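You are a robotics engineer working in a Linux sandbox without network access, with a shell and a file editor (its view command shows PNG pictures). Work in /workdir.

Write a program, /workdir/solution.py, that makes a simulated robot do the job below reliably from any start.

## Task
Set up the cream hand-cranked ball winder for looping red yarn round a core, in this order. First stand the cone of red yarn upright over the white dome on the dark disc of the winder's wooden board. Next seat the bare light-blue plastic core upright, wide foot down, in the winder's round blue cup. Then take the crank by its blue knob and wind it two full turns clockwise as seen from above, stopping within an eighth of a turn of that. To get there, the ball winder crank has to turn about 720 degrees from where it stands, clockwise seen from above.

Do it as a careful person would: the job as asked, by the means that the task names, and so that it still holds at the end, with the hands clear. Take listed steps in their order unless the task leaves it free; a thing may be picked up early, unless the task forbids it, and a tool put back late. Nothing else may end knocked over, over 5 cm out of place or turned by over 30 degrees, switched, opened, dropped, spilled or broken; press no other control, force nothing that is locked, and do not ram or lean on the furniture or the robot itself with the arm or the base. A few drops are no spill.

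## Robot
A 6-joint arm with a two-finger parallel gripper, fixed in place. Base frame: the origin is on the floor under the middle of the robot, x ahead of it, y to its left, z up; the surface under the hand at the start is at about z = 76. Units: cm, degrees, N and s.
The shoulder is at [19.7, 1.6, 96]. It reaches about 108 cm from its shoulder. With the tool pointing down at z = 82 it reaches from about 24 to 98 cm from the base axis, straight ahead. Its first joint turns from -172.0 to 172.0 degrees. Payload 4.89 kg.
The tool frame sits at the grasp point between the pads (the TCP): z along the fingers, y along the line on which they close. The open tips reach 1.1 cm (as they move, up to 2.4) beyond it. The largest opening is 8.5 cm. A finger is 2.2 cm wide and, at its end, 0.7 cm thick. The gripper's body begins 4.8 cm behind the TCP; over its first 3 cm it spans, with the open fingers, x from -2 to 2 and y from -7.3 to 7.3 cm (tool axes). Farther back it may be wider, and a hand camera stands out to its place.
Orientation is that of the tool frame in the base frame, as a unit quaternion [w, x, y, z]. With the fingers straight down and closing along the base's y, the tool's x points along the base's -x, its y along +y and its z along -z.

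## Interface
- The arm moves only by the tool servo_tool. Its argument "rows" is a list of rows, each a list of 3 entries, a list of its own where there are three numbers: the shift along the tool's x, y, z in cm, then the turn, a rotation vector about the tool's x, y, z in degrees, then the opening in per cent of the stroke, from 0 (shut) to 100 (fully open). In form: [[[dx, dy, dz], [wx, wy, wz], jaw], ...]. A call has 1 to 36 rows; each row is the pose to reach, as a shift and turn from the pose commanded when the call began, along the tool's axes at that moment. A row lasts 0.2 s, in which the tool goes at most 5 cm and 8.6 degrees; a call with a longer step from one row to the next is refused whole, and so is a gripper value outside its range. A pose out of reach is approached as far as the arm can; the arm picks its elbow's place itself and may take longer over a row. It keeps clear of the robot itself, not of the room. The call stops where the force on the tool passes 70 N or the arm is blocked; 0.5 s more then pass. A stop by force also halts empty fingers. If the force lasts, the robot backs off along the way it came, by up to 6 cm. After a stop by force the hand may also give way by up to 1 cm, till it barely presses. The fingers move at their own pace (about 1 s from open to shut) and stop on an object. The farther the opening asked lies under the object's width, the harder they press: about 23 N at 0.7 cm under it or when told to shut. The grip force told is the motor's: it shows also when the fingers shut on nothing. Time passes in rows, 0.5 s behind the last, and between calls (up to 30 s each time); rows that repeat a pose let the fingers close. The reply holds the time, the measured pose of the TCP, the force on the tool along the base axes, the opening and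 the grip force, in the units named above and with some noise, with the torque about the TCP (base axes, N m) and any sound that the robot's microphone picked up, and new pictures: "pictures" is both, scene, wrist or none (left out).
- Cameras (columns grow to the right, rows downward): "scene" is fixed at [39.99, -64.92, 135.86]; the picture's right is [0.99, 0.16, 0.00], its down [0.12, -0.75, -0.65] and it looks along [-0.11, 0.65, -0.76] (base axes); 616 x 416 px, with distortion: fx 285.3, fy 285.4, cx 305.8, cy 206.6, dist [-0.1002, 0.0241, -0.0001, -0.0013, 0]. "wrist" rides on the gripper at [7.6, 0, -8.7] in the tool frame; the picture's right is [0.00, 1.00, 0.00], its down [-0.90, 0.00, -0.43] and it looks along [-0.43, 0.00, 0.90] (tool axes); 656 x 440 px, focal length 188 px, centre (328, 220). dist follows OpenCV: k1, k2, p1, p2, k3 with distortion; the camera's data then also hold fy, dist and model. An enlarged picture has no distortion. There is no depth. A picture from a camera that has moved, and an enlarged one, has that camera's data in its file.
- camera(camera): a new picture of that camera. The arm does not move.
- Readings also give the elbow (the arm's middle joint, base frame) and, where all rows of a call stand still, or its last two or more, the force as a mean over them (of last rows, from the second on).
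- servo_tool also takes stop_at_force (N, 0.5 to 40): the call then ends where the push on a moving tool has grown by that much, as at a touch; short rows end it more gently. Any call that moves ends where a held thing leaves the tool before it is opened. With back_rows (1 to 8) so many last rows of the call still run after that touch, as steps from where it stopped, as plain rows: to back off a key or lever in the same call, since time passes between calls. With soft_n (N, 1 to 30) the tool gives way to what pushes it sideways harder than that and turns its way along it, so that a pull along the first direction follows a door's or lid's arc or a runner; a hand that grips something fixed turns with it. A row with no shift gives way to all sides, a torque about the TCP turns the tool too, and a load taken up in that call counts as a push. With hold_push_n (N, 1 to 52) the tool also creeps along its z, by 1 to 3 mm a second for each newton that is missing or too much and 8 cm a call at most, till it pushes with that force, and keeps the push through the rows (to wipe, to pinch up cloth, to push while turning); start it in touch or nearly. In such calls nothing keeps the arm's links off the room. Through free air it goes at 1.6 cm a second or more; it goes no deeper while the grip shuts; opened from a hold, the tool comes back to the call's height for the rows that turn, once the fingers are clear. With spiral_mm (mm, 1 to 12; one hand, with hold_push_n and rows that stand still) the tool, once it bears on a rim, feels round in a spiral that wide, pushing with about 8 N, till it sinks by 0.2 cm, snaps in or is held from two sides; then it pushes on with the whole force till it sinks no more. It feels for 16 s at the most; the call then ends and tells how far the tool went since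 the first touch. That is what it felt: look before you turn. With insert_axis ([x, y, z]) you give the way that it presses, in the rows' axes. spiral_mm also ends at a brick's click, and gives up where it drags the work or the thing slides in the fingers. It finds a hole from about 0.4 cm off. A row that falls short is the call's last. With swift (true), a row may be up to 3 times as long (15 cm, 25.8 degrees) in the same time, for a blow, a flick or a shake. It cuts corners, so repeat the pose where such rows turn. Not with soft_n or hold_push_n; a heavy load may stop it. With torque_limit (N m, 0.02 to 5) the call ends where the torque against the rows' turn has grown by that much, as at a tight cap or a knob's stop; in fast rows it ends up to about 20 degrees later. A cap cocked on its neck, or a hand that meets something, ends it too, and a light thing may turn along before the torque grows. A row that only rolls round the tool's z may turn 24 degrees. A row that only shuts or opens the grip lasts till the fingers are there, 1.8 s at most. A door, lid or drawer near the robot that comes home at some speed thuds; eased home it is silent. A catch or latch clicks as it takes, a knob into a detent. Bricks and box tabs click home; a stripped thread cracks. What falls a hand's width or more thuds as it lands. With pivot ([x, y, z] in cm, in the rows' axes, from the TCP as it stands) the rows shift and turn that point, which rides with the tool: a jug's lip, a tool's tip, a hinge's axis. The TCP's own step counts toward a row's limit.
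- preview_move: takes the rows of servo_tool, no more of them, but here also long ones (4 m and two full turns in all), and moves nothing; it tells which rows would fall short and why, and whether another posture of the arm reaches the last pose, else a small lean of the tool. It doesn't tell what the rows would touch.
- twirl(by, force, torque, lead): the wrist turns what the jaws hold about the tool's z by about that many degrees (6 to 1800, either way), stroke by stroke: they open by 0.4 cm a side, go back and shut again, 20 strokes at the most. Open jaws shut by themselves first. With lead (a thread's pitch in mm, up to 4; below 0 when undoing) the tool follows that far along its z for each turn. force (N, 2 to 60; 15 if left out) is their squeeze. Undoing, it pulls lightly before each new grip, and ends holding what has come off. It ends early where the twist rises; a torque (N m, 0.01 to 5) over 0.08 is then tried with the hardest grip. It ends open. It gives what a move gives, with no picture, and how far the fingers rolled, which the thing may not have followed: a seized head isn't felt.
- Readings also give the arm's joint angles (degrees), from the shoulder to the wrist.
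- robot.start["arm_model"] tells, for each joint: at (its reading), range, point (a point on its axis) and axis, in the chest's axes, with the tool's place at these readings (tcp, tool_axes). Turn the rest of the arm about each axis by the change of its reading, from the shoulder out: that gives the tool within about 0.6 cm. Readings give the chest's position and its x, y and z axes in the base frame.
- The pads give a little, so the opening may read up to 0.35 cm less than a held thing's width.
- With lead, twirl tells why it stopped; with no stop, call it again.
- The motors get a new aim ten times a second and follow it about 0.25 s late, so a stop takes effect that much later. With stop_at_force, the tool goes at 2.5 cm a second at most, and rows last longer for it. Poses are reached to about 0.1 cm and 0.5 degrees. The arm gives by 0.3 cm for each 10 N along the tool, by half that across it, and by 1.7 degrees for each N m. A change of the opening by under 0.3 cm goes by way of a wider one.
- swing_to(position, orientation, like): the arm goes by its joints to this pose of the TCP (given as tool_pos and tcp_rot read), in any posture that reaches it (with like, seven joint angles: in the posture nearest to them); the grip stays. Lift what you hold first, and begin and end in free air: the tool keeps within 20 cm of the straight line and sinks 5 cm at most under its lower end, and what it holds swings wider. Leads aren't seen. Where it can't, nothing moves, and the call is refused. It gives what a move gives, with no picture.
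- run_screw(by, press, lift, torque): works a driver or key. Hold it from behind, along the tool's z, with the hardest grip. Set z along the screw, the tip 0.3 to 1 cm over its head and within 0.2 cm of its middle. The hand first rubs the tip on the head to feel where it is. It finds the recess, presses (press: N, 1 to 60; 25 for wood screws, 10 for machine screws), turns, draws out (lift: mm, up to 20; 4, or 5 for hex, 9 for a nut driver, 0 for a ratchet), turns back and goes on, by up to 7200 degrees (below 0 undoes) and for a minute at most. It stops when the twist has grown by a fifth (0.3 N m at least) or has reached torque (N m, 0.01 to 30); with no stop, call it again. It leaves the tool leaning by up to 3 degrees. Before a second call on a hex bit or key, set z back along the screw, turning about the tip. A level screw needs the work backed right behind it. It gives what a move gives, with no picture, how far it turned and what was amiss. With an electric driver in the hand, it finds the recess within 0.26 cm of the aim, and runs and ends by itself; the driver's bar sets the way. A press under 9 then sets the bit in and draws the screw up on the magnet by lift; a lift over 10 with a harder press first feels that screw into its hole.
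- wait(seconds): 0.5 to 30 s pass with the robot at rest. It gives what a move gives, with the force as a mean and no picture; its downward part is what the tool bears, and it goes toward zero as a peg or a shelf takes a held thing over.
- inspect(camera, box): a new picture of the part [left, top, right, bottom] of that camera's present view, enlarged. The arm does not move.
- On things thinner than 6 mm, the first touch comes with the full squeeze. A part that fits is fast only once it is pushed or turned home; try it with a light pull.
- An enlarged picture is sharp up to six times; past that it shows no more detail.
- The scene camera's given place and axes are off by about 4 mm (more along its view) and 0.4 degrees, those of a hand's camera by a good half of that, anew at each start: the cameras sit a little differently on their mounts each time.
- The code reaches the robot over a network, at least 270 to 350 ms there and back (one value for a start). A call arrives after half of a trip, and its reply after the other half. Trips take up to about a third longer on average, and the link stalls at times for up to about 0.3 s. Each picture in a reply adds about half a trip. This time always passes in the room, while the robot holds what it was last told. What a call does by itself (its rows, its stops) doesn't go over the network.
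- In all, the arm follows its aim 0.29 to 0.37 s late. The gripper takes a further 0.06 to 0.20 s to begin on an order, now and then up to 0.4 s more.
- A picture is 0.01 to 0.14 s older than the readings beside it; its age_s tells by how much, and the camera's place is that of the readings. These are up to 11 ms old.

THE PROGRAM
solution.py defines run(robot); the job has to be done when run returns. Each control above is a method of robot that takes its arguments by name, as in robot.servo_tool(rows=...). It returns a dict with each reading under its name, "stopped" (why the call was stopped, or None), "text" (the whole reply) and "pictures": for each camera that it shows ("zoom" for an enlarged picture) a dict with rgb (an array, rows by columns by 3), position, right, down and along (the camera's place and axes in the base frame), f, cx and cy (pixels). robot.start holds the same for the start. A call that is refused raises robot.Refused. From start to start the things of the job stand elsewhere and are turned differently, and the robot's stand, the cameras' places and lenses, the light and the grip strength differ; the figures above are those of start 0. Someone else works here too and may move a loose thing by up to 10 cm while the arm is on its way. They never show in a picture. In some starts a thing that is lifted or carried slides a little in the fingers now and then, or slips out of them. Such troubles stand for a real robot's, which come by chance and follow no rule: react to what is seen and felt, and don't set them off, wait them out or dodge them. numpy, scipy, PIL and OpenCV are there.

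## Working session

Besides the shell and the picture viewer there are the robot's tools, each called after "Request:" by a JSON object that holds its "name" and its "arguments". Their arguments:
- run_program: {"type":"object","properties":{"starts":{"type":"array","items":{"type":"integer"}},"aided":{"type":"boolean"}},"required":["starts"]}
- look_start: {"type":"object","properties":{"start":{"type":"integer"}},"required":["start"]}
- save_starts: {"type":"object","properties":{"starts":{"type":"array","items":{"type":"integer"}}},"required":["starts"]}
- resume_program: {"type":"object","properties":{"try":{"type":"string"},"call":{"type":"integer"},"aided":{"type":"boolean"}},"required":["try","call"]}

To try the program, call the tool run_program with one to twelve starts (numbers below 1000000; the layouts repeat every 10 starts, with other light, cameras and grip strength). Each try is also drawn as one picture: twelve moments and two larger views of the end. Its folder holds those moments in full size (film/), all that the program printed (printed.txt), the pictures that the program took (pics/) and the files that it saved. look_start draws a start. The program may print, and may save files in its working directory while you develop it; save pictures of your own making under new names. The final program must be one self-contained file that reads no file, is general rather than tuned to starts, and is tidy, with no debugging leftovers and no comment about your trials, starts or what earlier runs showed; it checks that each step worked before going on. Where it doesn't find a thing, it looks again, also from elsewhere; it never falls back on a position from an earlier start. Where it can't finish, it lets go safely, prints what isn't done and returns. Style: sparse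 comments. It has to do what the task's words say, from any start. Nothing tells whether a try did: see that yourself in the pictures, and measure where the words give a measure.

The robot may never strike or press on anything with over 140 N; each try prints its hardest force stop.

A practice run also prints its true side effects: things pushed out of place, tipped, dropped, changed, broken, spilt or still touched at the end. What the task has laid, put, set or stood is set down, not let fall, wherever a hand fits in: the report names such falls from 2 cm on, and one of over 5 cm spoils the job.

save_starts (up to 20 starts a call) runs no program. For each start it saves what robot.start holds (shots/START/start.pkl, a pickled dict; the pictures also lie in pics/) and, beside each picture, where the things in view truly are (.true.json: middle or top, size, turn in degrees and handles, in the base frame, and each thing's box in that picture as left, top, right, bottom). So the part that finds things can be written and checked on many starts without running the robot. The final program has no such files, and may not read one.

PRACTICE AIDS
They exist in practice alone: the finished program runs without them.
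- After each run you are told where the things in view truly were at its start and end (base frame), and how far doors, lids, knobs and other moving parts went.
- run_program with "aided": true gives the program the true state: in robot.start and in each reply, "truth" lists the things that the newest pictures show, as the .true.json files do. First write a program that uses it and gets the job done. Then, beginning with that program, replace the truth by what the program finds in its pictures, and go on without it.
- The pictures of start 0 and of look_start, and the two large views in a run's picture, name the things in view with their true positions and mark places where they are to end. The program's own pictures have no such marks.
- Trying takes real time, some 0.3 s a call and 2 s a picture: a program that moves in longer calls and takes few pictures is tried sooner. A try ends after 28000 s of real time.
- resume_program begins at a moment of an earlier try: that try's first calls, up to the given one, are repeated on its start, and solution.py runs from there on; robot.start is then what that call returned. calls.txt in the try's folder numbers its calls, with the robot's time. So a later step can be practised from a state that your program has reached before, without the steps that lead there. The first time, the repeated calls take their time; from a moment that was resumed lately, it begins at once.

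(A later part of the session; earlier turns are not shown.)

```bash
cd /workdir; ls runs | tail -15; ls runs/021_start119 runs/021_start119/film; cat runs/021_start119/printed.txt; cat runs/021_start119/calls.txt | cut -c1-220 | head -100
```

```text
019_start109
019_start110
019_start111
020_start11
020_start2
021_start112
021_start113
021_start114
021_start115
021_start116
021_start117
021_start118
021_start119
021_start120
021_start121
runs/021_start119:
calls.txt
film
film.png
pics
printed.txt
solution.py

runs/021_start119/film:
00_0s.png
01_24s.png
02_44s.png
03_84s.png
04_108s.png
05_130s.png
06_147s.png
07_188s.png
08_231s.png
09_286s.png
10_317s.png
11_373s.png
Done: the crank has turned 720 degrees.
1 4.6 s servo_tool
2 5.8 s servo_tool
3 6.3 s inspect
4 13.6 s servo_tool
5 14.7 s servo_tool
6 15.3 s inspect
7 24.2 s servo_tool
8 28.8 s servo_tool
9 30.0 s servo_tool
10 30.5 s inspect
11 44.2 s servo_tool
12 46.5 s servo_tool
13 47.7 s servo_tool
14 48.3 s inspect
15 53.7 s servo_tool
16 57.0 s servo_tool
17 58.1 s servo_tool
18 58.7 s inspect
19 74.6 s servo_tool
20 75.8 s servo_tool
21 77.3 s servo_tool
22 78.7 s servo_tool
23 83.5 s servo_tool
24 84.7 s servo_tool
25 87.3 s servo_tool
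26 89.1 s servo_tool
27 90.2 s servo_tool
28 91.3 s inspect
29 100.5 s servo_tool
30 102.3 s servo_tool
31 103.5 s servo_tool
32 104.5 s inspect
33 107.8 s servo_tool
34 109.0 s servo_tool
35 110.0 s inspect
36 113.9 s servo_tool
37 115.5 s servo_tool
38 116.6 s servo_tool
39 120.3 s servo_tool
40 122.3 s servo_tool
41 125.3 s servo_tool
42 129.7 s servo_tool
43 130.8 s servo_tool
44 138.2 s servo_tool
45 139.4 s servo_tool
46 142.5 s servo_tool
47 146.9 s servo_tool
48 150.5 s servo_tool
49 151.7 s servo_tool
50 153.4 s servo_tool
51 154.8 s servo_tool
52 159.5 s servo_tool
53 160.7 s servo_tool
54 163.5 s servo_tool
55 165.2 s servo_tool
56 166.4 s servo_tool
57 167.5 s inspect
58 176.7 s servo_tool
59 177.9 s servo_tool
60 178.9 s inspect
61 182.8 s servo_tool
62 184.4 s servo_tool
63 185.6 s servo_tool
64 187.9 s servo_tool
65 189.9 s servo_tool
66 192.9 s servo_tool
67 195.6 s servo_tool
68 196.7 s servo_tool
69 204.1 s servo_tool
70 205.3 s servo_tool
71 214.2 s servo_tool
72 218.8 s servo_tool
73 219.9 s servo_tool
74 222.0 s servo_tool
75 223.2 s servo_tool
76 229.4 s servo_tool
77 231.3 s servo_tool
78 232.7 s servo_tool
79 237.5 s servo_tool
80 238.8 s servo_tool
81 241.0 s servo_tool
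82 249.2 s servo_tool
83 252.2 s servo_tool
84 254.6 s servo_tool
85 257.2 s servo_tool
86 258.4 s servo_tool
87 265.6 s servo_tool
88 267.9 s servo_tool
89 269.2 s servo_tool
90 270.6 s servo_tool
91 275.4 s servo_tool
92 277.4 s servo_tool
93 285.6 s servo_tool
94 287.8 s servo_tool
95 290.4 s servo_tool
96 291.5 s servo_tool
97 298.7 s servo_tool
98 301.0 s servo_tool
99 305.8 s servo_tool
100 307.8 s servo_tool
```

```bash
cd /workdir; cmp solution.py dev/main.py && echo same; sed -n 1,470p dev/main.py
```

```text
same
"""Sets up the ball winder: red cone over the dome, core into the cup, two turns of the crank.

Lengths are in cm and angles in degrees. Things are found by fitting their outlines to colour borders.
"""
from contextlib import suppress
from functools import lru_cache
from typing import NamedTuple

import cv2
import numpy as np
from scipy import ndimage, sparse
from scipy.sparse.csgraph import dijkstra
from scipy.spatial import KDTree
from scipy.spatial.transform import Rotation

UP = np.array([0.0, 0.0, 1.0])
TABLE = 76.0
WINDING = 720.0
HOVER = 9.0
MARGIN = 2.5
AWKWARD = 45.0
IMPOSSIBLE = 400.0


class Failure(Exception):
    """The step cannot be finished."""


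class Setback(Failure):
    """The step can be begun again."""


class Slip(Setback):
    def __init__(self, body):
        super().__init__(f'the {body.shape.name} slipped out')
        self.body = body


# ---------------------------------------------------------------- geometry

def norm(v):
    return np.linalg.norm(v, axis=-1)


def dot(a, b):
    return (a * b).sum(-1)


def unit(v):
    return v / np.maximum(norm(v), 1e-9)[..., None]


def heading(angle):
    a = np.radians(angle)
    return np.stack([np.cos(a), np.sin(a), np.zeros_like(a)], -1)


def wrap(angle):
    return (angle + 180) % 360 - 180


def turn(axis, angle):
    vectors = np.multiply.outer(np.asarray(angle, float), axis)
    matrices = Rotation.from_rotvec(vectors.reshape(-1, 3), degrees=True).as_matrix()
    return matrices.reshape(vectors.shape + (3,))


def corners(xs, ys, zs):
    return np.stack(np.meshgrid(xs, ys, zs), -1).reshape(-1, 3).astype(float)


def pointing_down(azimuth, lean=0.0):
    """Tool axes with the camera towards the azimuth and the fingers leaning that way."""
    return turn(UP, azimuth) @ turn([0, -1, 0], lean) @ np.diag([1.0, -1.0, -1.0])


class Pose:
    """One pose of the tool, or an array of them."""

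    def __init__(self, p, R):
        shape = np.broadcast_shapes(np.shape(p)[:-1], np.shape(R)[:-2])
        self.p = np.broadcast_to(p, shape + (3,))
        self.R = np.broadcast_to(R, shape + (3, 3))
        self.z = self.R[..., 2]
        self.back = unit(UP - self.z)

    def __getitem__(self, index):
        return Pose(self.p[index], self.R[index])

    def shifted(self, shift):
        return Pose(self.p + shift, self.R)

    def backed(self, rise):
        return self.shifted(self.back * (rise / self.back[..., 2])[..., None])

    def place(self, points):
        return self.p[..., None, :] + points @ np.swapaxes(self.R, -1, -2)


# ---------------------------------------------------------------- the things

class Shape(NamedTuple):
    """A round thing. Its coloured parts are convex and given as (height, radius) rings.

    grips are heights to take it at, the best first; rim is how high its seat's edge or peg stands over the seat;
    slack is how far from its place it may be seen and still count as standing there.
    """
    name: str
    colour: str
    length: float
    parts: tuple
    grips: tuple = ()
    jaw: float = 100.0
    rim: float = 0.0
    slack: float = 1.1

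    def girth(self, height):
        return 2 * np.interp(height, *zip(*self.parts[-1]))

    @property
    def width(self):
        return self.girth(self.grips[0])

    @property
    def taper(self):
        return self.girth(self.grips[0] - 1) - self.width


YARN = (((1.3, 4.05), (1.75, 4.29), (16.8, 3.1), (17.2, 2.7)),)
RED_CONE = Shape('red cone', 'red', 17.4, YARN, grips=(13.3, 14.1, 11.5, 9.0, 6.5), rim=2.9)
BLUE_CONE = RED_CONE._replace(name='blue cone', colour='blue', rim=0.0, slack=3.0)
CORE = Shape('core', 'blue', 9.5, (((0.1, 2.88), (1.02, 2.88)), ((0.9, 1.91), (9.21, 1.6), (9.5, 1.31))),
             grips=(6.4, 7.8, 4.5), jaw=75.0, rim=1.5)
CUP = Shape('cup', 'blue', 1.84, (((0.0, 3.57), (1.84, 3.57)),))
DISC = Shape('disc', 'dark', 0.6, (((0.0, 5.15), (0.6, 5.15)),))
DOME = Shape('dome', 'cream', 2.9, (((0.0, 2.6), (2.9, 1.45)),))
KNOB = Shape('knob', 'blue', 3.1, (((0.0, 1.07), (2.82, 1.15), (3.1, 1.03)),), grips=(2.9,), jaw=60.0)
CIRCLE = heading(np.arange(48) * 7.5)[:, :2]


class Body(NamedTuple):
    shape: Shape
    foot: np.ndarray
    axis: np.ndarray = UP

    @property
    def centre(self):
        return self.foot + self.axis * self.shape.length / 2

    @property
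    def tilt(self):
        return np.degrees(np.arccos(np.clip(self.axis[2], -1, 1)))

    @property
    def bottom(self):
        return np.vstack(self.outline())[:, 2].min() - self.shape.parts[0][0][0] * self.axis[2]

    def outline(self, grow=0.0):
        first = unit(np.cross(self.axis, [0.3, 0.8, 0.52]))
        ring = CIRCLE @ [first, np.cross(self.axis, first)]
        ends = (-grow, grow) if grow else (0.0,)
        return [np.vstack([self.foot + (h + end) * self.axis + (r + grow) * ring for h, r in part for end in ends])
                for part in self.shape.parts]

    def moved(self, shift, rotation=np.eye(3), pivot=0.0):
        return Body(self.shape, rotation @ (self.foot - pivot) + pivot + shift, rotation @ self.axis)

    def in_tool(self, pose):
        return self.moved(-pose.p, pose.R.T, pose.p)

    def in_room(self, pose):
        return self.moved(pose.p, pose.R)

    def distance(self, other):
        return max(norm(self.foot - other.foot), norm(self.centre - other.centre))


def lying(shape, angles):
    """The thing on its side over the origin, with its top towards each of the angles."""
    wide, narrow = shape.parts[0][1], shape.parts[-1][-2]
    slope = (wide[1] - narrow[1]) / (narrow[0] - wide[0])
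    bodies = [Body(shape, -axis * shape.length / 2, axis) for axis in unit(heading(angles) - UP * slope)]
    return [body.moved(-body.bottom * UP) for body in bodies]


class Winder(NamedTuple):
    """Its origin is on the table under the cup, with x along the board towards the disc."""
    origin: np.ndarray
    yaw: float
    crank: float = 0.0

    def at(self, *points):
        return self.origin + np.array(points, float).squeeze() @ turn(UP, self.yaw).T

    def knob_foot(self, crank):
        return self.at((-7.2, 11.5, 6.15)) + 5.0 * heading(crank)

    @property
    def knob(self):
        return Body(KNOB, self.knob_foot(self.crank))

    @property
    def cup(self):
        return Body(CUP, self.at((0, 0, 5.04)))

    @property
    def disc(self):
        return Body(DISC, self.at((12.23, 2.02, 1.2)))

    @property
    def cone_seat(self):
        return self.at((12.23, 2.02, 1.8))

    @property
    def core_seat(self):
        return self.at((0, 0, 5.4))

    def solids(self):
        board = corners((-13.6, 18.6), (-5.3, 14.4), (0, 1.2))
        case = corners((-12.4, 4.6), (-4.2, 9.8), (0, 4.0))
        hub = corners((-10.0, -4.2), (9.0, 14.0), (0, 5.5))
        guide = corners((-12.5, -9.9), (-9.3, 0.2), (4.0, 15.7))
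        round_parts = self.cup, self.disc, Body(DOME, self.cone_seat)
        return [self.at(*box) for box in (board, case, hub, guide)] + [b.outline()[0] for b in round_parts]


# Spots on and beside the winder, by the colour that they show.
WINDER_SPOTS = (
    ('blue', corners((-1.8, 0, 1.8), (-1.8, 0, 1.8), (6.0,))),
    ('cream', np.vstack([corners((-9, -6), (-2, 2, 5, 8), (4.0,)), corners((-3, 0, 3), (7.5,), (4.0,))])),
    ('cream', corners((11.5, 13.0), (1.3, 2.8), (3.8,))),
    ('dark', np.c_[4.1 * CIRCLE[::4] + (12.23, 2.02), np.full(12, 1.8)]),
    ('wood', np.vstack([corners((8, 11, 14, 17), (9.5, 13), (1.2,)), corners((17.5,), (-4, 7), (1.2,))])),
    ('dark', np.vstack([corners((21,), (-3, 2, 7, 12), (0,)), corners((2, 7, 12, 17), (17,), (0,))])),
)


# ---------------------------------------------------------------- seeing

def grown(mask, pixels):
    return cv2.dilate(mask.view(np.uint8), np.ones((2 * pixels + 1,) * 2)).view(bool)


def despeckled(mask):
    return cv2.morphologyEx(mask.view(np.uint8), cv2.MORPH_OPEN, np.ones((3, 3))).view(bool)


def adjoining(patches, mask):
    """Those of the patches that border on the mask along a good part of their rim."""
    labels, count = ndimage.label(patches)
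    rims = ndimage.maximum_filter(labels, 5)[~patches]
    share = np.bincount(rims, mask[~patches], count + 1) / np.maximum(np.bincount(rims, minlength=count + 1), 1)
    return patches & (share > 0.25)[labels]


def balanced(rgb):
    """The picture smoothed and freed of its colour cast, going by its grey parts."""
    image = cv2.GaussianBlur(rgb.astype(np.float32), (0, 0), 0.8)
    pixels = image[::4, ::4].reshape(-1, 3)
    level = pixels.mean(1)
    grey = (np.ptp(pixels, axis=1) < 0.2 * level) & (level > 50) & (level < 190)
    return image / np.median(pixels[grey] / level[grey, None], 0) if grey.sum() > 300 else image


class Shot:
    """A picture with its camera. `mount` corrects the camera's given place and axes."""

    def __init__(self, picture, mount=np.zeros(6), blind=()):
        self.origin = np.array(picture['position'], float)
        self.axes = np.array([picture[key] for key in ('right', 'down', 'along')], float)
        self.focal = picture['f']
        self.centre = np.array([picture['cx'], picture['cy']]) - 0.5
        self.radial = picture.get('dist', (0, 0))[:2]
        self.mount = mount
        self.size = picture['rgb'].shape[:2]
        r, g, b = cv2.split(balanced(picture['rgb']))
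        total = r + g + b + 15
        low, high = np.minimum(np.minimum(r, g), b), np.maximum(np.maximum(r, g), b)
        dark = r < 0.7 * ndimage.maximum_filter(cv2.GaussianBlur(r, (0, 0), 2), int(0.3 * self.focal))
        bluish = b - g > 0.25 * (b - r)
        blue = bluish & (b - r > 0.09 * total)
        # Blue plastic looks pale where it faces the light.
        pale = ~blue & (b > 140) & (b - r > np.where(picture['rgb'][..., 2] > 240, 0.02, 0.04) * total)
        blue |= adjoining(despeckled(pale), blue)
        self.contrast = {'red': r - g, 'blue': b - r, 'dark': -r}
        self.mask = {
            'red': r - g > 0.22 * total,
            'blue': blue,
            'dark': dark,
            'wood': ~dark & (g > 130) & (r - b > 0.04 * total),
            'cream': ~dark & (low > 140) & (high - low < 0.07 * total),
            'vivid': (g - r > 0.04 * total) & (g > 70) | (r - b > np.where(g > 165, 0.08, 0.23) * total),
        }
        self.faint = {'red': r - g > 0.14 * total, 'blue': bluish & (b - r > 0.045 * total)}
        self.blind = self.cover(blind)
        self.borders, self.regions = {}, {}

    def project(self, points, mount=None):
        mount = self.mount if mount is None else mount
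        q = (points - self.origin) @ self.axes.T
        q = q + mount[:3] + np.cross(np.radians(mount[3:]), q)
        flat = q[..., :2] / np.maximum(q[..., 2:], 0.2)
        r2 = np.minimum(dot(flat, flat), 3)[..., None]
        return flat * (1 + self.radial[0] * r2 + self.radial[1] * r2 ** 2) * self.focal + self.centre

    def scale(self, point):
        return self.focal / max((point - self.origin) @ self.axes[2], 2.0)

    def sample(self, image, points, blind=None):
        """The image's values at the points, and which of the points are in view."""
        pixels = np.rint(self.project(points)).astype(int)
        inside = np.clip(pixels, 0, np.array(self.size[::-1]) - 1)
        index = inside[..., 1], inside[..., 0]
        return image[index], (pixels == inside).all(-1) & ~(self.blind if blind is None else blind)[index]

    def hulls(self, parts):
        return [cv2.convexHull(np.rint(self.project(part) * 8).astype(np.int32)) for part in parts]

    def cover(self, parts):
        image = np.zeros(self.size, np.uint8)
        for hull in self.hulls(parts):
            cv2.fillConvexPoly(image, hull, 1, shift=3)
        return image.view(bool)

    def region(self, colour):
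        """The colour's mask without specks and holes."""
        if colour not in self.regions:
            mask = despeckled(self.mask[colour])
            self.regions[colour] = mask if colour == 'dark' else ndimage.binary_fill_holes(mask)
        return self.regions[colour]

    def hidden(self, others):
        """Where the fingers or the other things may be in the way."""
        hidden = self.blind.copy()
        for other in others:
            hidden |= self.cover(other.outline(0.3)) & grown(self.region(other.shape.colour), 2)
        return hidden

    def border(self, colour):
        """Points on the colour's border, to a fraction of a pixel, with their outward normals."""
        if colour not in self.borders:
            mask = self.region(colour).astype(np.uint8)
            contours = cv2.findContours(mask, cv2.RETR_LIST, cv2.CHAIN_APPROX_NONE)[0]
            points = np.vstack([np.zeros((0, 2), int)] + [contour[::2, 0] for contour in contours])
            points = points[((points > 3) & (points < np.array(self.size[::-1]) - 4)).all(1)]
            slope = np.dstack(np.gradient(cv2.GaussianBlur(mask.astype(np.float32), (0, 0), 2))[::-1])
            normals = -unit(slope[points[:, 1], points[:, 0]])
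            steps = np.arange(-4, 4.01, 0.5)
            probes = points[:, None] + normals[:, None] * steps[:, None]
            values = ndimage.map_coordinates(self.contrast[colour], probes.T[::-1], order=1, mode='nearest')
            weight = np.maximum(-np.gradient(values, axis=0), 0) ** 3 + 1e-9
            self.borders[colour] = points + normals * (steps @ weight / weight.sum(0))[:, None], normals
        return self.borders[colour]


class Sight:
    """The border near one body in one shot, to be matched with the body's outline."""

    def __init__(self, shot, body, hidden):
        points, normals = shot.border(body.shape.colour)
        usable = shot.cover(body.outline(3.5)) & ~grown(hidden, 2)
        keep = usable[tuple(np.clip(np.rint(points).astype(int)[:, ::-1], 0, np.array(shot.size) - 1).T)]
        stride = 1 + keep.sum() // 250
        self.shot, self.points, self.normals = shot, points[keep][::stride], normals[keep][::stride]
        self.scale = shot.scale(body.centre)

    def match(self, parts):
        """For the points that face as the outline does: their distance outside it, its normal and its edge."""
        best, first = None, 0
        for part in parts:
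            i = cv2.convexHull(part.astype(np.float32), returnPoints=False)[:, 0]
            j = np.roll(i, -1)
            edge = part[j] - part[i]
            normal = unit(edge[:, ::-1] * (1, -1))
            outside = np.where(norm(edge) > 1e-3, self.points @ normal.T - dot(part[i], normal), -1e9)
            k = outside.argmax(1)
            along = np.clip(dot(self.points - part[i[k]], edge[k]) / (dot(edge[k], edge[k]) + 1e-9), 0, 1)
            rows = np.c_[outside.max(1), normal[k], i[k] + first, j[k] + first, along]
            best = rows if best is None else np.where(rows[:, :1] < best[:, :1], rows, best)
            first += len(part)
        return best[dot(best[:, 1:3], self.normals) > 0.75]

    def support(self, body):
        """How many of the points lie on the body's outline."""
        outside = self.match([self.shot.project(part) for part in body.outline()])[:, 0]
        return np.exp(-(outside / (1 + 0.05 * self.scale)) ** 2).sum()


def adjust(spread, sights, draw):
    """Robust least squares for the changes, of the expected spread, that lay outlines on borders.

    draw(changes) gives the projected parts for each sight.
    """
    spread = np.array(spread, float)
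    x = np.zeros(len(spread))
    for gate in np.maximum(1.75 * spread[:3].max() * 0.77 ** np.arange(11), 0.3):
        normal, gradient = np.diag(spread ** -2), -x / spread ** 2
        nudged = [draw(x + step) for step in 1e-3 * np.eye(len(x))]
        for n, (sight, parts) in enumerate(zip(sights, draw(x))):
            rows = sight.match(parts)
            reach = max(gate * sight.scale, 2.0)
            rows = rows[abs(rows[:, 0]) < reach]
            i, j, along = rows[:, 3].astype(int), rows[:, 4].astype(int), rows[:, 5:]
            motion = 1e3 * (np.array([np.vstack(other[n]) for other in nudged]) - np.vstack(parts))
            slope = dot(motion[:, i] * (1 - along) + motion[:, j] * along, rows[:, 1:3])
            weight = (1 - (rows[:, 0] / reach) ** 2) ** 2 * 40 / max(len(rows), 40) / (0.5 + 0.06 * sight.scale) ** 2
            normal += (slope * weight) @ slope.T
            gradient += (slope * weight) @ rows[:, 0]
        x += np.linalg.solve(normal, gradient)
    return x


class Evidence:
    """Some shots, less what the fingers and the other known things hide in them."""

    def __init__(self, shots, others=(), enough=0.3):
        self.views = [(shot, shot.hidden(others)) for shot in shots]
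        self.enough = enough

    def score(self, body):
        """How well the body's outline covers its colour, from 0 to 1; less where not enough of it shows."""
        inner, outer = body.outline(), body.outline(1.0)
        hits = union = seen = 1e-6
        for shot, hidden in self.views:
            area = max(cv2.contourArea(cv2.convexHull(np.vstack(shot.hulls(inner)))) / 64, 1)
            inside, colour = shot.cover(inner) & ~hidden, shot.region(body.shape.colour)
            hits += np.count_nonzero(inside & (colour | shot.faint[body.shape.colour])) / area
            union += np.count_nonzero(inside | shot.cover(outer) & colour & ~hidden) / area
            seen += np.count_nonzero(inside) / area
        return hits / union * min(1, seen / self.enough)

    def refine(self, body, spread, basis=np.eye(3), pivot=None):
        """The body shifted along and turned about the basis to fit; spread is in cm and degrees."""
        pivot = body.centre if pivot is None else pivot
        sights = [Sight(shot, body, hidden) for shot, hidden in self.views]
        sights = [sight for sight in sights if len(sight.points) > 5]

        def posed(x):
            return body.moved(basis @ x[:3], turn(basis @ x[3:], 1), pivot)

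        def draw(x):
            parts = posed(x).outline()
            return [[sight.shot.project(part) for part in parts] for sight in sights]

        return posed(adjust(spread, sights, draw))

    def best(self, bodies, least=0.72):
        scores = [self.score(body) + 0.03 * (body.tilt < 5) for body in bodies]
        return bodies[np.argmax(scores)] if scores and max(scores) > least else None

    def votes(self, colour, points):
        """Counts, over the views and the last axis of the points, of those that show the colour and those in view."""
        hits = seen = 0
        for shot, hidden in self.views:
            value, visible = shot.sample(shot.region(colour), points(shot) if callable(points) else points, hidden)
            hits, seen = hits + (value & visible).sum(-1), seen + visible.sum(-1)
        return hits, seen

    def candidates(self, models, shifts, count):
        """The likeliest of the models at any of the shifts, no two alike."""
        shape, rated = models[0].shape, []
        hits, seen = self.votes(shape.colour, (models[0].centre + shifts)[:, None])
        shifts = shifts[(hits > 0) & (hits >= seen - 1)]
        beside = np.array([[-1], [1]]) * (shape.width / 2 + 1.5)
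        for model in models:
            inner = np.vstack([part[::8] for part in model.outline()]) * 0.8 + model.centre * 0.2
            waist = (model.centre + shifts)[:, None]
            hits, seen = self.votes(shape.colour, inner + shifts[:, None])
            spill, around = self.votes(
                shape.colour, lambda shot: waist + beside * unit(np.cross(model.axis, waist - shot.origin)))
```

```bash
cd /workdir; sed -n 470,900p dev/main.py
```

```text
                shape.colour, lambda shot: waist + beside * unit(np.cross(model.axis, waist - shot.origin)))
            rating = hits / (seen + 0.3 * len(inner)) - 0.5 * spill / np.maximum(around, 1)
            rated += [(rating[k], model.moved(shifts[k])) for k in np.flatnonzero(rating > 0.3)]
        chosen = []
        for _, body in sorted(rated, key=lambda pair: -pair[0]):
            if len(chosen) < count and all(body.distance(other) > 0.35 * shape.length for other in chosen):
                chosen.append(body)
        return chosen

    def locate(self, shape, winder):
        """The thing wherever it stands or lies on the table, to whose edge the winder is clamped; or None."""
        shifts, level = corners(np.arange(-16, 60, 1.2), np.arange(-60, 60, 1.2), (0, 2.2, 4.5)), winder.origin[2]
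        shifts = winder.at(*shifts[norm(shifts) < np.where(shifts[:, 2] > 0, 24, 60)])
        trials = self.candidates([Body(shape, np.zeros(3))], shifts, 5)
        trials += self.candidates(lying(shape, np.arange(0, 360, 20)), shifts, 8)
        trials = [self.refine(body, (2, 2, 1, 10, 10, 10)) for body in trials]
        found = self.best([body for body in trials if -1 < body.bottom - level < 9])
        if found and found.tilt < 5 and abs(found.foot[2] - level) < 0.6:
            return self.refine(Body(shape, np.append(found.foot[:2], level)), (1, 1, 1e-3, 1e-3, 1e-3, 1e-3))
        return found

    def track(self, body, least=0.72):
        """The body, looked for at its place and nearby at the same level and tilt; or None."""
        grid = np.arange(-15, 15, 1.0)
        spread = (2, 2, 1e-3, 1e-3, 1e-3, 1e-3) if body.tilt < 0.5 else (2, 2, 0.1, 1, 1, 10)
        trials = [body] + self.candidates([body], corners(grid, grid, (0,)), 3)
        return self.best([self.refine(trial, spread) for trial in trials], least)


def spot_winder(shots):
    """The winder to about a centimetre, or None."""
    cups = corners(np.arange(-20, 125, 1.25), np.arange(-110, 110, 1.25), (TABLE + 6,))
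    cups = cups[np.any([np.logical_and(*shot.sample(shot.mask['blue'], cups)) for shot in shots], 0)]
    if not len(cups):
        return None
    origins, yaws = cups - 6 * UP, np.arange(0, 360, 5.0)
    scores = 0
    for colour, spots in WINDER_SPOTS:
        points = origins[:, None, None] + spots @ np.swapaxes(turn(UP, yaws), 1, 2)
        samples = [shot.sample(shot.mask[colour], points) for shot in shots]
        hits = sum((value & seen).sum(-1) for value, seen in samples)
        scores = scores + hits / np.maximum(sum(seen.sum(-1) for _, seen in samples), len(spots))
    i, j = np.unravel_index(scores.argmax(), scores.shape)
    return Winder(origins[i], yaws[j]) if scores[i, j] > 0.7 * len(WINDER_SPOTS) else None


def spot_crank(winder, evidence):
    """The crank's angle, or None."""
    angles = np.arange(0, 360, 8.0)
    rough = angles[np.argmax([evidence.score(winder._replace(crank=angle).knob) for angle in angles])]
    knob = evidence.refine(winder._replace(crank=rough).knob, (1, 1, 0.05, 0.1, 0.1, 0.1))
    arm = knob.foot - winder.knob_foot(rough) + 5.0 * heading(rough)
    return np.degrees(np.arctan2(arm[1], arm[0])) if evidence.score(knob) > 0.45 else None


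def fit_winder(winder, shots, shapes):
    """The winder's exact pose and the hand camera's mounting error, from shots of differing poses."""
    def marks(model):
        return [body for body in (model.cup, model.disc, model.knob) if body.shape in shapes]

    pairs = [(k, Sight(shot, body, shot.blind)) for shot in shots for k, body in enumerate(marks(winder))]
    pairs = [(k, sight) for k, sight in pairs if len(sight.points) > 5]

    def posed(x):
        return Winder(winder.origin + x[:3], winder.yaw + x[3], winder.crank + x[4])

    def draw(x):
        outlines = [body.outline()[0] for body in marks(posed(x))]
        return [[sight.shot.project(outlines[k], x[5:])] for k, sight in pairs]

    x = adjust((2, 2, 1, 5, 10) + (0.25,) * 6, [sight for _, sight in pairs], draw)
    return posed(x), x[5:]


def fit_load(shot, pose, expected, others, swings, slides=(0,), sways=(0,)):
    """The thing in the fingers, which may have slid down, swung about the pads and swayed between them; or None."""
    evidence, sight = Evidence([shot], others), Sight(shot, expected, shot.hidden(others))
    hanging = np.degrees(np.arctan2(np.cross(expected.axis, UP) @ pose.R[:, 1], expected.axis[2]))
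    swings = *swings, *np.linspace(0, hanging, 1 + int(abs(hanging) / 10))[1:]
    across = unit(np.cross(expected.axis, pose.R[:, 1]))

    def merit(body):
        off_pads = max(norm(np.cross(pose.p - body.foot, body.axis)) - 0.7, 0)
        surprise = 0.2 * body.distance(expected) + 2 * norm(body.axis - expected.axis) + 3 * off_pads
        return sight.support(body) * evidence.score(body) ** 4 / (1 + surprise)

    trials = [expected.moved(-slide * UP).moved(0, turn(pose.R[:, 1], swing) @ turn(across, sway), pose.p)
              for swing in swings for slide in slides for sway in sways]
    trials = [expected] + sorted(trials, key=evidence.score)[-9:]
    seen = max((evidence.refine(body, (0.4, 0.1, 0.5, 3, 4, 3), pose.R, pose.p) for body in trials), key=merit)
    return seen if evidence.score(seen) > 0.7 else None


# ---------------------------------------------------------------- moving

def finger_boxes(gap):
    """What the gripper fills of the hand camera's view, in the tool frame."""
    y = gap / 2
    boxes = (corners((-1.4, 1.4), (y - 0.25, y + 1.7), (-2.5, 2.5 - 0.013 * gap ** 2)),
             corners((-2.1, 2.1), (y + 0.3, y + 3.5), (-7, -2.2)),
             corners((-2.4, 2.4), (0, 5.5), (-9, -5.4)))
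    return [box * (1, side, 1) for box in boxes for side in (1, -1)]


def hand_balls(gap, tips=True):
    """Rows of (x, y, z, radius) in the tool frame."""
    y = gap / 2
    finger = np.array([(0, y + 0.4, 1.0, 1.1), (0, y + 1.1, -1.5, 1.5), (0, min(y + 2, 5.3), -5.5, 2.1)])
    finger = finger if tips else finger[1:]
    rest = [(0, 0, -10, 4.2), (0, 0, -16, 4.5), (8.3, 0, -9.7, 2.2), (-4.5, 0, -9.5, 2.0)]
    return np.vstack([finger, finger * (1, -1, 1, 1), rest])


class Linkage:
    """The arm's build: which poses it reaches, and where its links are then."""
    UPPER_ARM, FOREARM, SIDE_OFFSET, WRIST, TOOL = 42.5, 39.2, 13.4, 10.0, 24.2
    ROLL_LIMIT = 167.0

    def __init__(self, start):
        self.shoulder = np.array(start['chest position']) + start['arm_model']['point'][0]

    def axes(self, p, z):
        """The direction of the elbow's axis and of the middle wrist joint's."""
        out = p - self.TOOL * z - self.shoulder
        offset = np.arcsin(np.minimum(self.SIDE_OFFSET / norm(out[..., :2]), 1))
        side = heading(np.degrees(np.arctan2(out[..., 1], out[..., 0]) - offset) + 90)
        return side, unit(np.cross(z, side))

    def roll(self, pose):
        middle = self.axes(pose.p, pose.z)[1]
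        return np.degrees(np.arctan2(dot(pose.R[..., 1], middle), -dot(pose.R[..., 0], middle)))

    def blend(self, start, end, p, share):
        """Poses at p that are turned by a share of the way from start to end, never past the wrist's stop."""
        z = unit(start.z + share[..., None] * (end.z - start.z))
        roll = np.radians(self.roll(start) + share * (self.roll(end) - self.roll(start)))[..., None]
        middle = self.axes(p, z)[1]
        x = np.sin(roll) * np.cross(middle, z) - np.cos(roll) * middle
        return Pose(p, np.stack(np.broadcast_arrays(x, np.cross(z, x), z), -1))

    def line(self, start, end, count):
        share = np.arange(1, count + 1) / count
        start, end = (Pose(pose.p[..., None, :], pose.R[..., None, :, :]) for pose in (start, end))
        return self.blend(start, end, start.p + share[:, None] * (end.p - start.p), share)

    def links(self, pose):
        """The strain of reaching the poses, and the centres and radii of balls along the links."""
        side, middle = self.axes(pose.p, pose.z)
        last = pose.p - self.TOOL * pose.z
        second = last - self.WRIST * middle
        first = second - self.SIDE_OFFSET * side
        span = norm(first - self.shoulder)[..., None]
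        along = (first - self.shoulder) / span
        part = (self.UPPER_ARM ** 2 - self.FOREARM ** 2 + span ** 2) / (2 * span)
        bend = np.sqrt(np.maximum(self.UPPER_ARM ** 2 - part ** 2, 0))
        elbow = self.shoulder + part * along + bend * np.cross(along, side)
        centres = [last, second, (first + second) / 2, elbow + self.SIDE_OFFSET * side]
        centres += [first + share * (elbow - first) for share in np.linspace(0, 1, 6)]
        span = span[..., 0]
        sound = ((span > 25.3) & (dot(along[..., :2], side[..., 1::-1] * (1, -1)) > 0.3)
                 & (abs(dot(pose.z, side)) < 0.85) & (abs(self.roll(pose)) < self.ROLL_LIMIT))
        strain = np.maximum(span + 5.5 - self.UPPER_ARM - self.FOREARM, 0) ** 4
        return np.where(sound, strain, 1e5), np.stack(centres, -2), np.full(len(centres), 6.0)


class Clutter:
    """What else stands on the table: the cells of a grid that look colourful from all sides."""
    SIZE, LEVELS, TALL = 140, np.arange(2, 15, 3), 18

    def __init__(self, winder, shots):
        self.corner, self.solids = winder.origin - (self.SIZE / 2, self.SIZE / 2, 0), winder.solids()
        axes = np.arange(self.SIZE), np.arange(self.SIZE), self.LEVELS
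        self.cells = self.corner + np.stack(np.meshgrid(*axes, indexing='ij'), -1)
        self.colourful, self.plain = np.zeros((2,) + self.cells.shape[:-1], int)
        self.off_winder = norm((self.cells - winder.at((0, 6, 0)))[..., :2]) > 22
        for shot in shots:
            self.add(shot)

    def add(self, shot):
        vivid = ndimage.binary_fill_holes(grown(despeckled(shot.mask['vivid']), 6))
        known = grown(shot.cover(self.solids) | shot.blind | shot.region('red') | shot.region('blue'), 3)
        value, seen = shot.sample(~grown(~vivid, 4), self.cells, known)
        self.colourful += seen & value
        self.plain += seen & ~value

    @property
    def heights(self):
        filled = np.cumprod(self.plain <= 0.25 * self.colourful, -1) * (self.colourful >= 2) * self.off_winder
        heights = ndimage.grey_opening((filled * (self.LEVELS + 2.0)).max(-1), 2)
        # A bulky thing may carry posts and wires that have no colour.
        patches = ndimage.binary_opening(heights > 0, iterations=2).astype(np.uint8)
        for contour in cv2.findContours(patches, cv2.RETR_EXTERNAL, cv2.CHAIN_APPROX_SIMPLE)[0]:
            if cv2.contourArea(contour) > 100:
                cv2.fillConvexPoly(heights, cv2.convexHull(contour), self.TALL)
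        return heights


class Space:
    """The distance to the nearest obstacle."""
    HEIGHT = 32

    def __init__(self, linkage, clutter, solids):
        self.linkage, self.corner = linkage, clutter.corner
        heights = clutter.heights
        for solid in clutter.solids + solids:
            stamp = np.zeros(heights.shape, np.uint8)
            hull = cv2.convexHull(np.rint((solid - self.corner)[:, 1::-1] * 8).astype(np.int32))
            cv2.fillConvexPoly(stamp, hull, 1, shift=3)
            heights = np.maximum(heights, stamp * (solid[:, 2].max() - self.corner[2] + 0.5))
        self.distance = ndimage.distance_transform_edt(np.arange(self.HEIGHT) > heights[..., None])

    def room(self, points):
        return ndimage.map_coordinates(self.distance, np.moveaxis(points - self.corner, -1, 0), order=1, mode='nearest')

    def crowding(self, pose, balls, margin=MARGIN):
        """How far arm and hand come within the margin of anything, and the arm to the end of its reach."""
        strain, centres, radii = self.linkage.links(pose)
        room = self.room(np.concatenate([centres, pose.place(balls[:, :3])], -2)) - np.append(radii, balls[:, 3])
        return strain + (np.maximum(margin - room, 0) ** 2 + 20 * np.maximum(-room, 0) ** 2).sum(-1)

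    def route(self, start, end, balls, cruise):
        """A short, clear way near the cruising height, searched in a lattice of poses about the straight line."""
        line = end.p - start.p
        drop = -round(line[2])
        steps = np.linspace(0, 1, 25), np.arange(-20, 21, 2), np.arange(min(drop, 0), max(drop, 0) + 20)
        share, offset, rise = (grid.reshape(-1, 1) for grid in np.meshgrid(*steps, indexing='ij'))
        p = end.p - (1 - share) * line * (1, 1, 0) + offset * unit(np.cross(UP, line + 1e-3)) + rise * UP
        poses = self.linkage.blend(start, end, p, share[:, 0])
        toll = 1 + 0.4 * abs(p[:, 2] - cruise) + self.crowding(poses, balls)
        marks = np.c_[p, 8 * poses.R[..., 0], 15 * poses.z]
        cells = KDTree(np.c_[24 * share, offset / 2, rise])
        a, b = cells.query_pairs(1.8, output_type='ndarray').T
        graph = sparse.coo_matrix(((norm(marks[a] - marks[b]) + 0.01) * (toll[a] + toll[b]), (a, b)), 2 * toll.shape)
        first, last = cells.query([(0, 0, drop), (24, 0, 0)])[1]
        onward = dijkstra(graph, directed=False, indices=last, return_predecessors=True)[1]
        way = [first]
        while way[-1] != last:
            way.append(onward[way[-1]])
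        arc = np.append(0, np.cumsum(norm(np.diff(marks[way], axis=0)) + 0.01))
        stops = np.linspace(0, arc[-1], 2 + int(arc[-1] / 2.45))[1:]
        keys = np.column_stack([np.interp(stops, arc, column) for column in np.c_[p, share][way].T])
        return self.linkage.blend(start, end, keys[:, :3], keys[:, 3])


class Arm:
    def __init__(self, robot):
        self.robot, self.reading = robot, robot.start
        self.linkage = Linkage(robot.start)
        self.aim = self.pose
        self.jaw = 100.0
        self.mount = np.zeros(6)
        self.camera = (robot.start['pictures']['wrist']['position'] - self.pose.p) @ self.pose.R
        self.held = self.held_gap = None

    @property
    def pose(self):
        rotation = Rotation.from_quat(np.roll(self.reading['tcp_rot'], -1))
        return Pose(np.array(self.reading['tool_pos']), rotation.as_matrix())

    @property
    def gap(self):
        return self.reading['finger_gap']

    @property
    def balls(self):
        """The hand and its load as rows of (x, y, z, radius) in the tool frame."""
        held = self.held
        if not held:
            return hand_balls(self.gap)
        points = np.vstack([np.vstack(held.outline())[::6], held.foot])
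        waist = np.append(held.centre, held.shape.girth(held.shape.length / 2) / 2)
        return np.vstack([hand_balls(self.gap), np.pad(points, ((0, 0), (0, 1))), waist])

    def rows(self, start, poses):
        turns = Rotation.from_matrix(start.R.T @ poses.R).as_rotvec(degrees=True)
        return [[a.tolist(), b.tolist(), self.jaw] for a, b in zip((poses.p - start.p) @ start.R, turns)]

    def send(self, rows, **options):
        """True if the rows ran to their end, False after a touch that was asked for."""
        self.reading = self.robot.servo_tool(rows=rows, **options)
        stopped = self.reading['stopped'] or ('out of reach' if 'out of reach' in self.reading['text'] else None)
        if stopped:
            self.aim = self.pose
        if self.held and ('left the tool' in (stopped or '') or self.gap < 0.6 * self.held.shape.width):
            body, self.held = self.held.in_room(self.pose), None
            raise Slip(body)
        if stopped and 'as was asked' not in stopped:
            raise Setback(stopped)
        return not stopped

    def follow(self, poses, **options):
        for first in range(0, len(poses.p), 36):
            part = poses[first:first + 36]
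            rows, self.aim = self.rows(self.aim, part), part[-1]
            if not self.send(rows, **options):
                return False
        return True

    def glide(self, *keys, step=2.5, **options):
        legs = []
        for a, b in zip((self.aim,) + keys, keys):
            probe = self.linkage.line(a, b, 20).R
            swing = 20 * np.degrees(Rotation.from_matrix(np.swapaxes(probe[:-1], 1, 2) @ probe[1:]).magnitude().max())
            legs.append(self.linkage.line(a, b, 1 + int(max(norm(b.p - a.p) / step, swing / 7.0))))
        return self.follow(Pose(np.vstack([leg.p for leg in legs]), np.vstack([leg.R for leg in legs])), **options)

    def settle(self):
        """Takes out what the tool is off its aim."""
        for _ in range(2):
            shift, twist, jaw = self.rows(self.pose, self.aim[None])[0]
            if norm(shift) < 0.08 and norm(twist) < 0.7:
                break
            if norm(shift) > 3 or norm(twist) > 8:
                self.aim = self.pose
                raise Setback('the arm is off its aim')
            self.send([[shift, twist if norm(twist) > 0.7 else [0, 0, 0], jaw]] * 2)

    def set_jaw(self, jaw):
        if jaw > 0:
            self.held = None
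        if jaw != self.jaw:
            self.jaw = jaw
            self.send([[[0, 0, 0], [0, 0, 0], jaw]] * 2)

    def take(self, held):
        self.held, self.held_gap = held, self.gap

    def shot(self, picture):
        return Shot(picture, self.mount, [self.pose.place(box) for box in finger_boxes(self.gap)])

    def look(self):
        self.send([[[0, 0, 0], [0, 0, 0], self.jaw]], pictures='wrist')
        return self.shot(self.reading['pictures']['wrist'])

    def close_up(self, wide, parts):
        """The parts enlarged, or the wide shot where they are at its edge."""
        pixels = wide.project(np.vstack(parts))
        low, high = np.maximum(pixels.min(0) - 10, 0), np.minimum(pixels.max(0) + 10, wide.size[::-1])
        if (high - low).min() < 25:
            return wide
        return self.shot(self.robot.inspect(camera='wrist', box=[*low.tolist(), *high.tolist()])['pictures']['zoom'])


# ---------------------------------------------------------------- the job

@lru_cache
def grasps(shape):
    """The ways to hold the thing clear of the gripper's body, as one body of many poses in the tool frame."""
    pitches = [0] + [sign * pitch for pitch in (8, 16, 24, 34, 45, 56, 68, 80, 92, 105, 120) for sign in (1, -1)]
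    feet, axes = [], []
    for height in shape.grips:
        for axis in -UP @ turn([0, 1, 0], pitches):
            body = Body(shape, -height * axis, axis)
            rings = body.outline()[-1].reshape(-1, len(CIRCLE), 3)
            skin = np.concatenate([np.linspace(a, b, 20) for a, b in zip(rings, rings[1:])]).reshape(-1, 3)
            if (skin[:, 2] > np.where(abs(skin[:, 0]) < 2.4, -4.35, -6.5)).all():
                feet.append(body.foot)
                axes.append(axis)
    return Body(shape, np.array(feet), np.array(axes))


def holding(held, body):
    """Tool poses that bring what is held to the body's place, by the turn about its axis."""
    side = unit(np.cross(body.axis, UP)) if body.tilt > 1e-3 else np.array([0.0, 1.0, 0.0])
    base = np.column_stack([np.cross(body.axis, side), side, -body.axis])
    pitch = np.degrees(np.arctan2(held.axis[..., 0], -held.axis[..., 2]))
    level = turn([1, 0, 0], -np.degrees(np.arcsin(held.axis[..., 1]))) @ turn([0, 1, 0], pitch)
    R = base @ turn(UP, np.arange(0, 360, 15)) @ level[..., None, :, :]
    return Pose(body.foot - dot(R, held.foot[..., None, None, :]), R)


class Job:
    def __init__(self, robot):
        self.robot, self.arm = robot, Arm(robot)
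        self.winder = self.clutter = self.first_crank = None
        self.bodies, self.goals = {}, {}
        self.fresh, self.bumps = [], []
        self.seated = set()
        self.dropped = False

    # ------------------------------------------------------------ looking

    def others(self, shape):
        bodies = self.winder.cup, self.winder.knob, *self.bodies.values()
        return [body for body in bodies if body.shape != shape]

    def space(self, target=None):
        """The room to move in; a thing of the target's shape is not counted as an obstacle."""
        solids = [part for body in self.others(target) for part in body.outline()]
        return Space(self.arm.linkage, self.clutter, solids)

    def aversion(self, poses):
        """Keeps the hand from poses that it has failed to get to."""
        return sum(80 * np.exp(-(norm(poses.p - bump.p) / 2) ** 2 - (norm(poses.z - bump.z) / 0.5) ** 2)
                   for bump in self.bumps)

    def look(self):
        shot = self.arm.look()
        self.clutter.add(shot)
        self.fresh.append(shot)
        return shot

    def travel(self, end, space):
        """Moves the empty hand; low over the table it stops at a touch."""
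        arm, safe = self.arm, self.winder.origin[2] + 20
        way = space.route(arm.aim, end, arm.balls, max(safe + 2, min(arm.aim.p[2], end.p[2])))
        high = 1 + np.flatnonzero(way.p[:, 2] > safe).max(initial=-1)
        if high:
            arm.glide(*way[:high])
        if high < len(way.p) and not arm.glide(*way[high:], stop_at_force=6):
            self.bumps.append(end)
            arm.glide(arm.aim.backed(HOVER), step=1)
            raise Setback('the hand met something')

    def look_at(self, target, distance=32.0):
        """Looks at the target from a side that the fresh shots have not seen."""
        arm, space = self.arm, self.space()
        R = pointing_down(np.arange(0, 360, 20), np.array([[-30], [-15], [10]])).reshape(-1, 3, 3)
        sight = R @ unit(np.array([-0.15, 0.0, 1.0]))
        poses = Pose(target - distance * sight - R @ arm.camera, R)
        novelty = np.min([norm(sight - unit(target - shot.origin)) + 0.4 * norm(R[..., 1] - shot.axes[0])
                          for shot in self.fresh] or [norm(sight + UP)], 0)
        blocked = space.room(target - sight[:, None] * np.arange(9, 25)[:, None]).min(1) < 3
        stray = np.maximum(norm((poses.p - 24 * poses.z - self.winder.origin)[:, :2]) - 25, 0)
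        cost = space.crowding(poses, hand_balls(8.5), 5.0) + self.aversion(poses) - 40 * novelty + 15 * blocked + stray
        cost += 0.1 * norm(poses.p - arm.aim.p) + 0.02 * abs(arm.linkage.roll(poses) - arm.linkage.roll(arm.aim))
        try:
            if cost.min() < IMPOSSIBLE:
                self.travel(poses[cost.argmin()], space)
        except Setback:
            self.bumps.append(poses[cost.argmin()])
```

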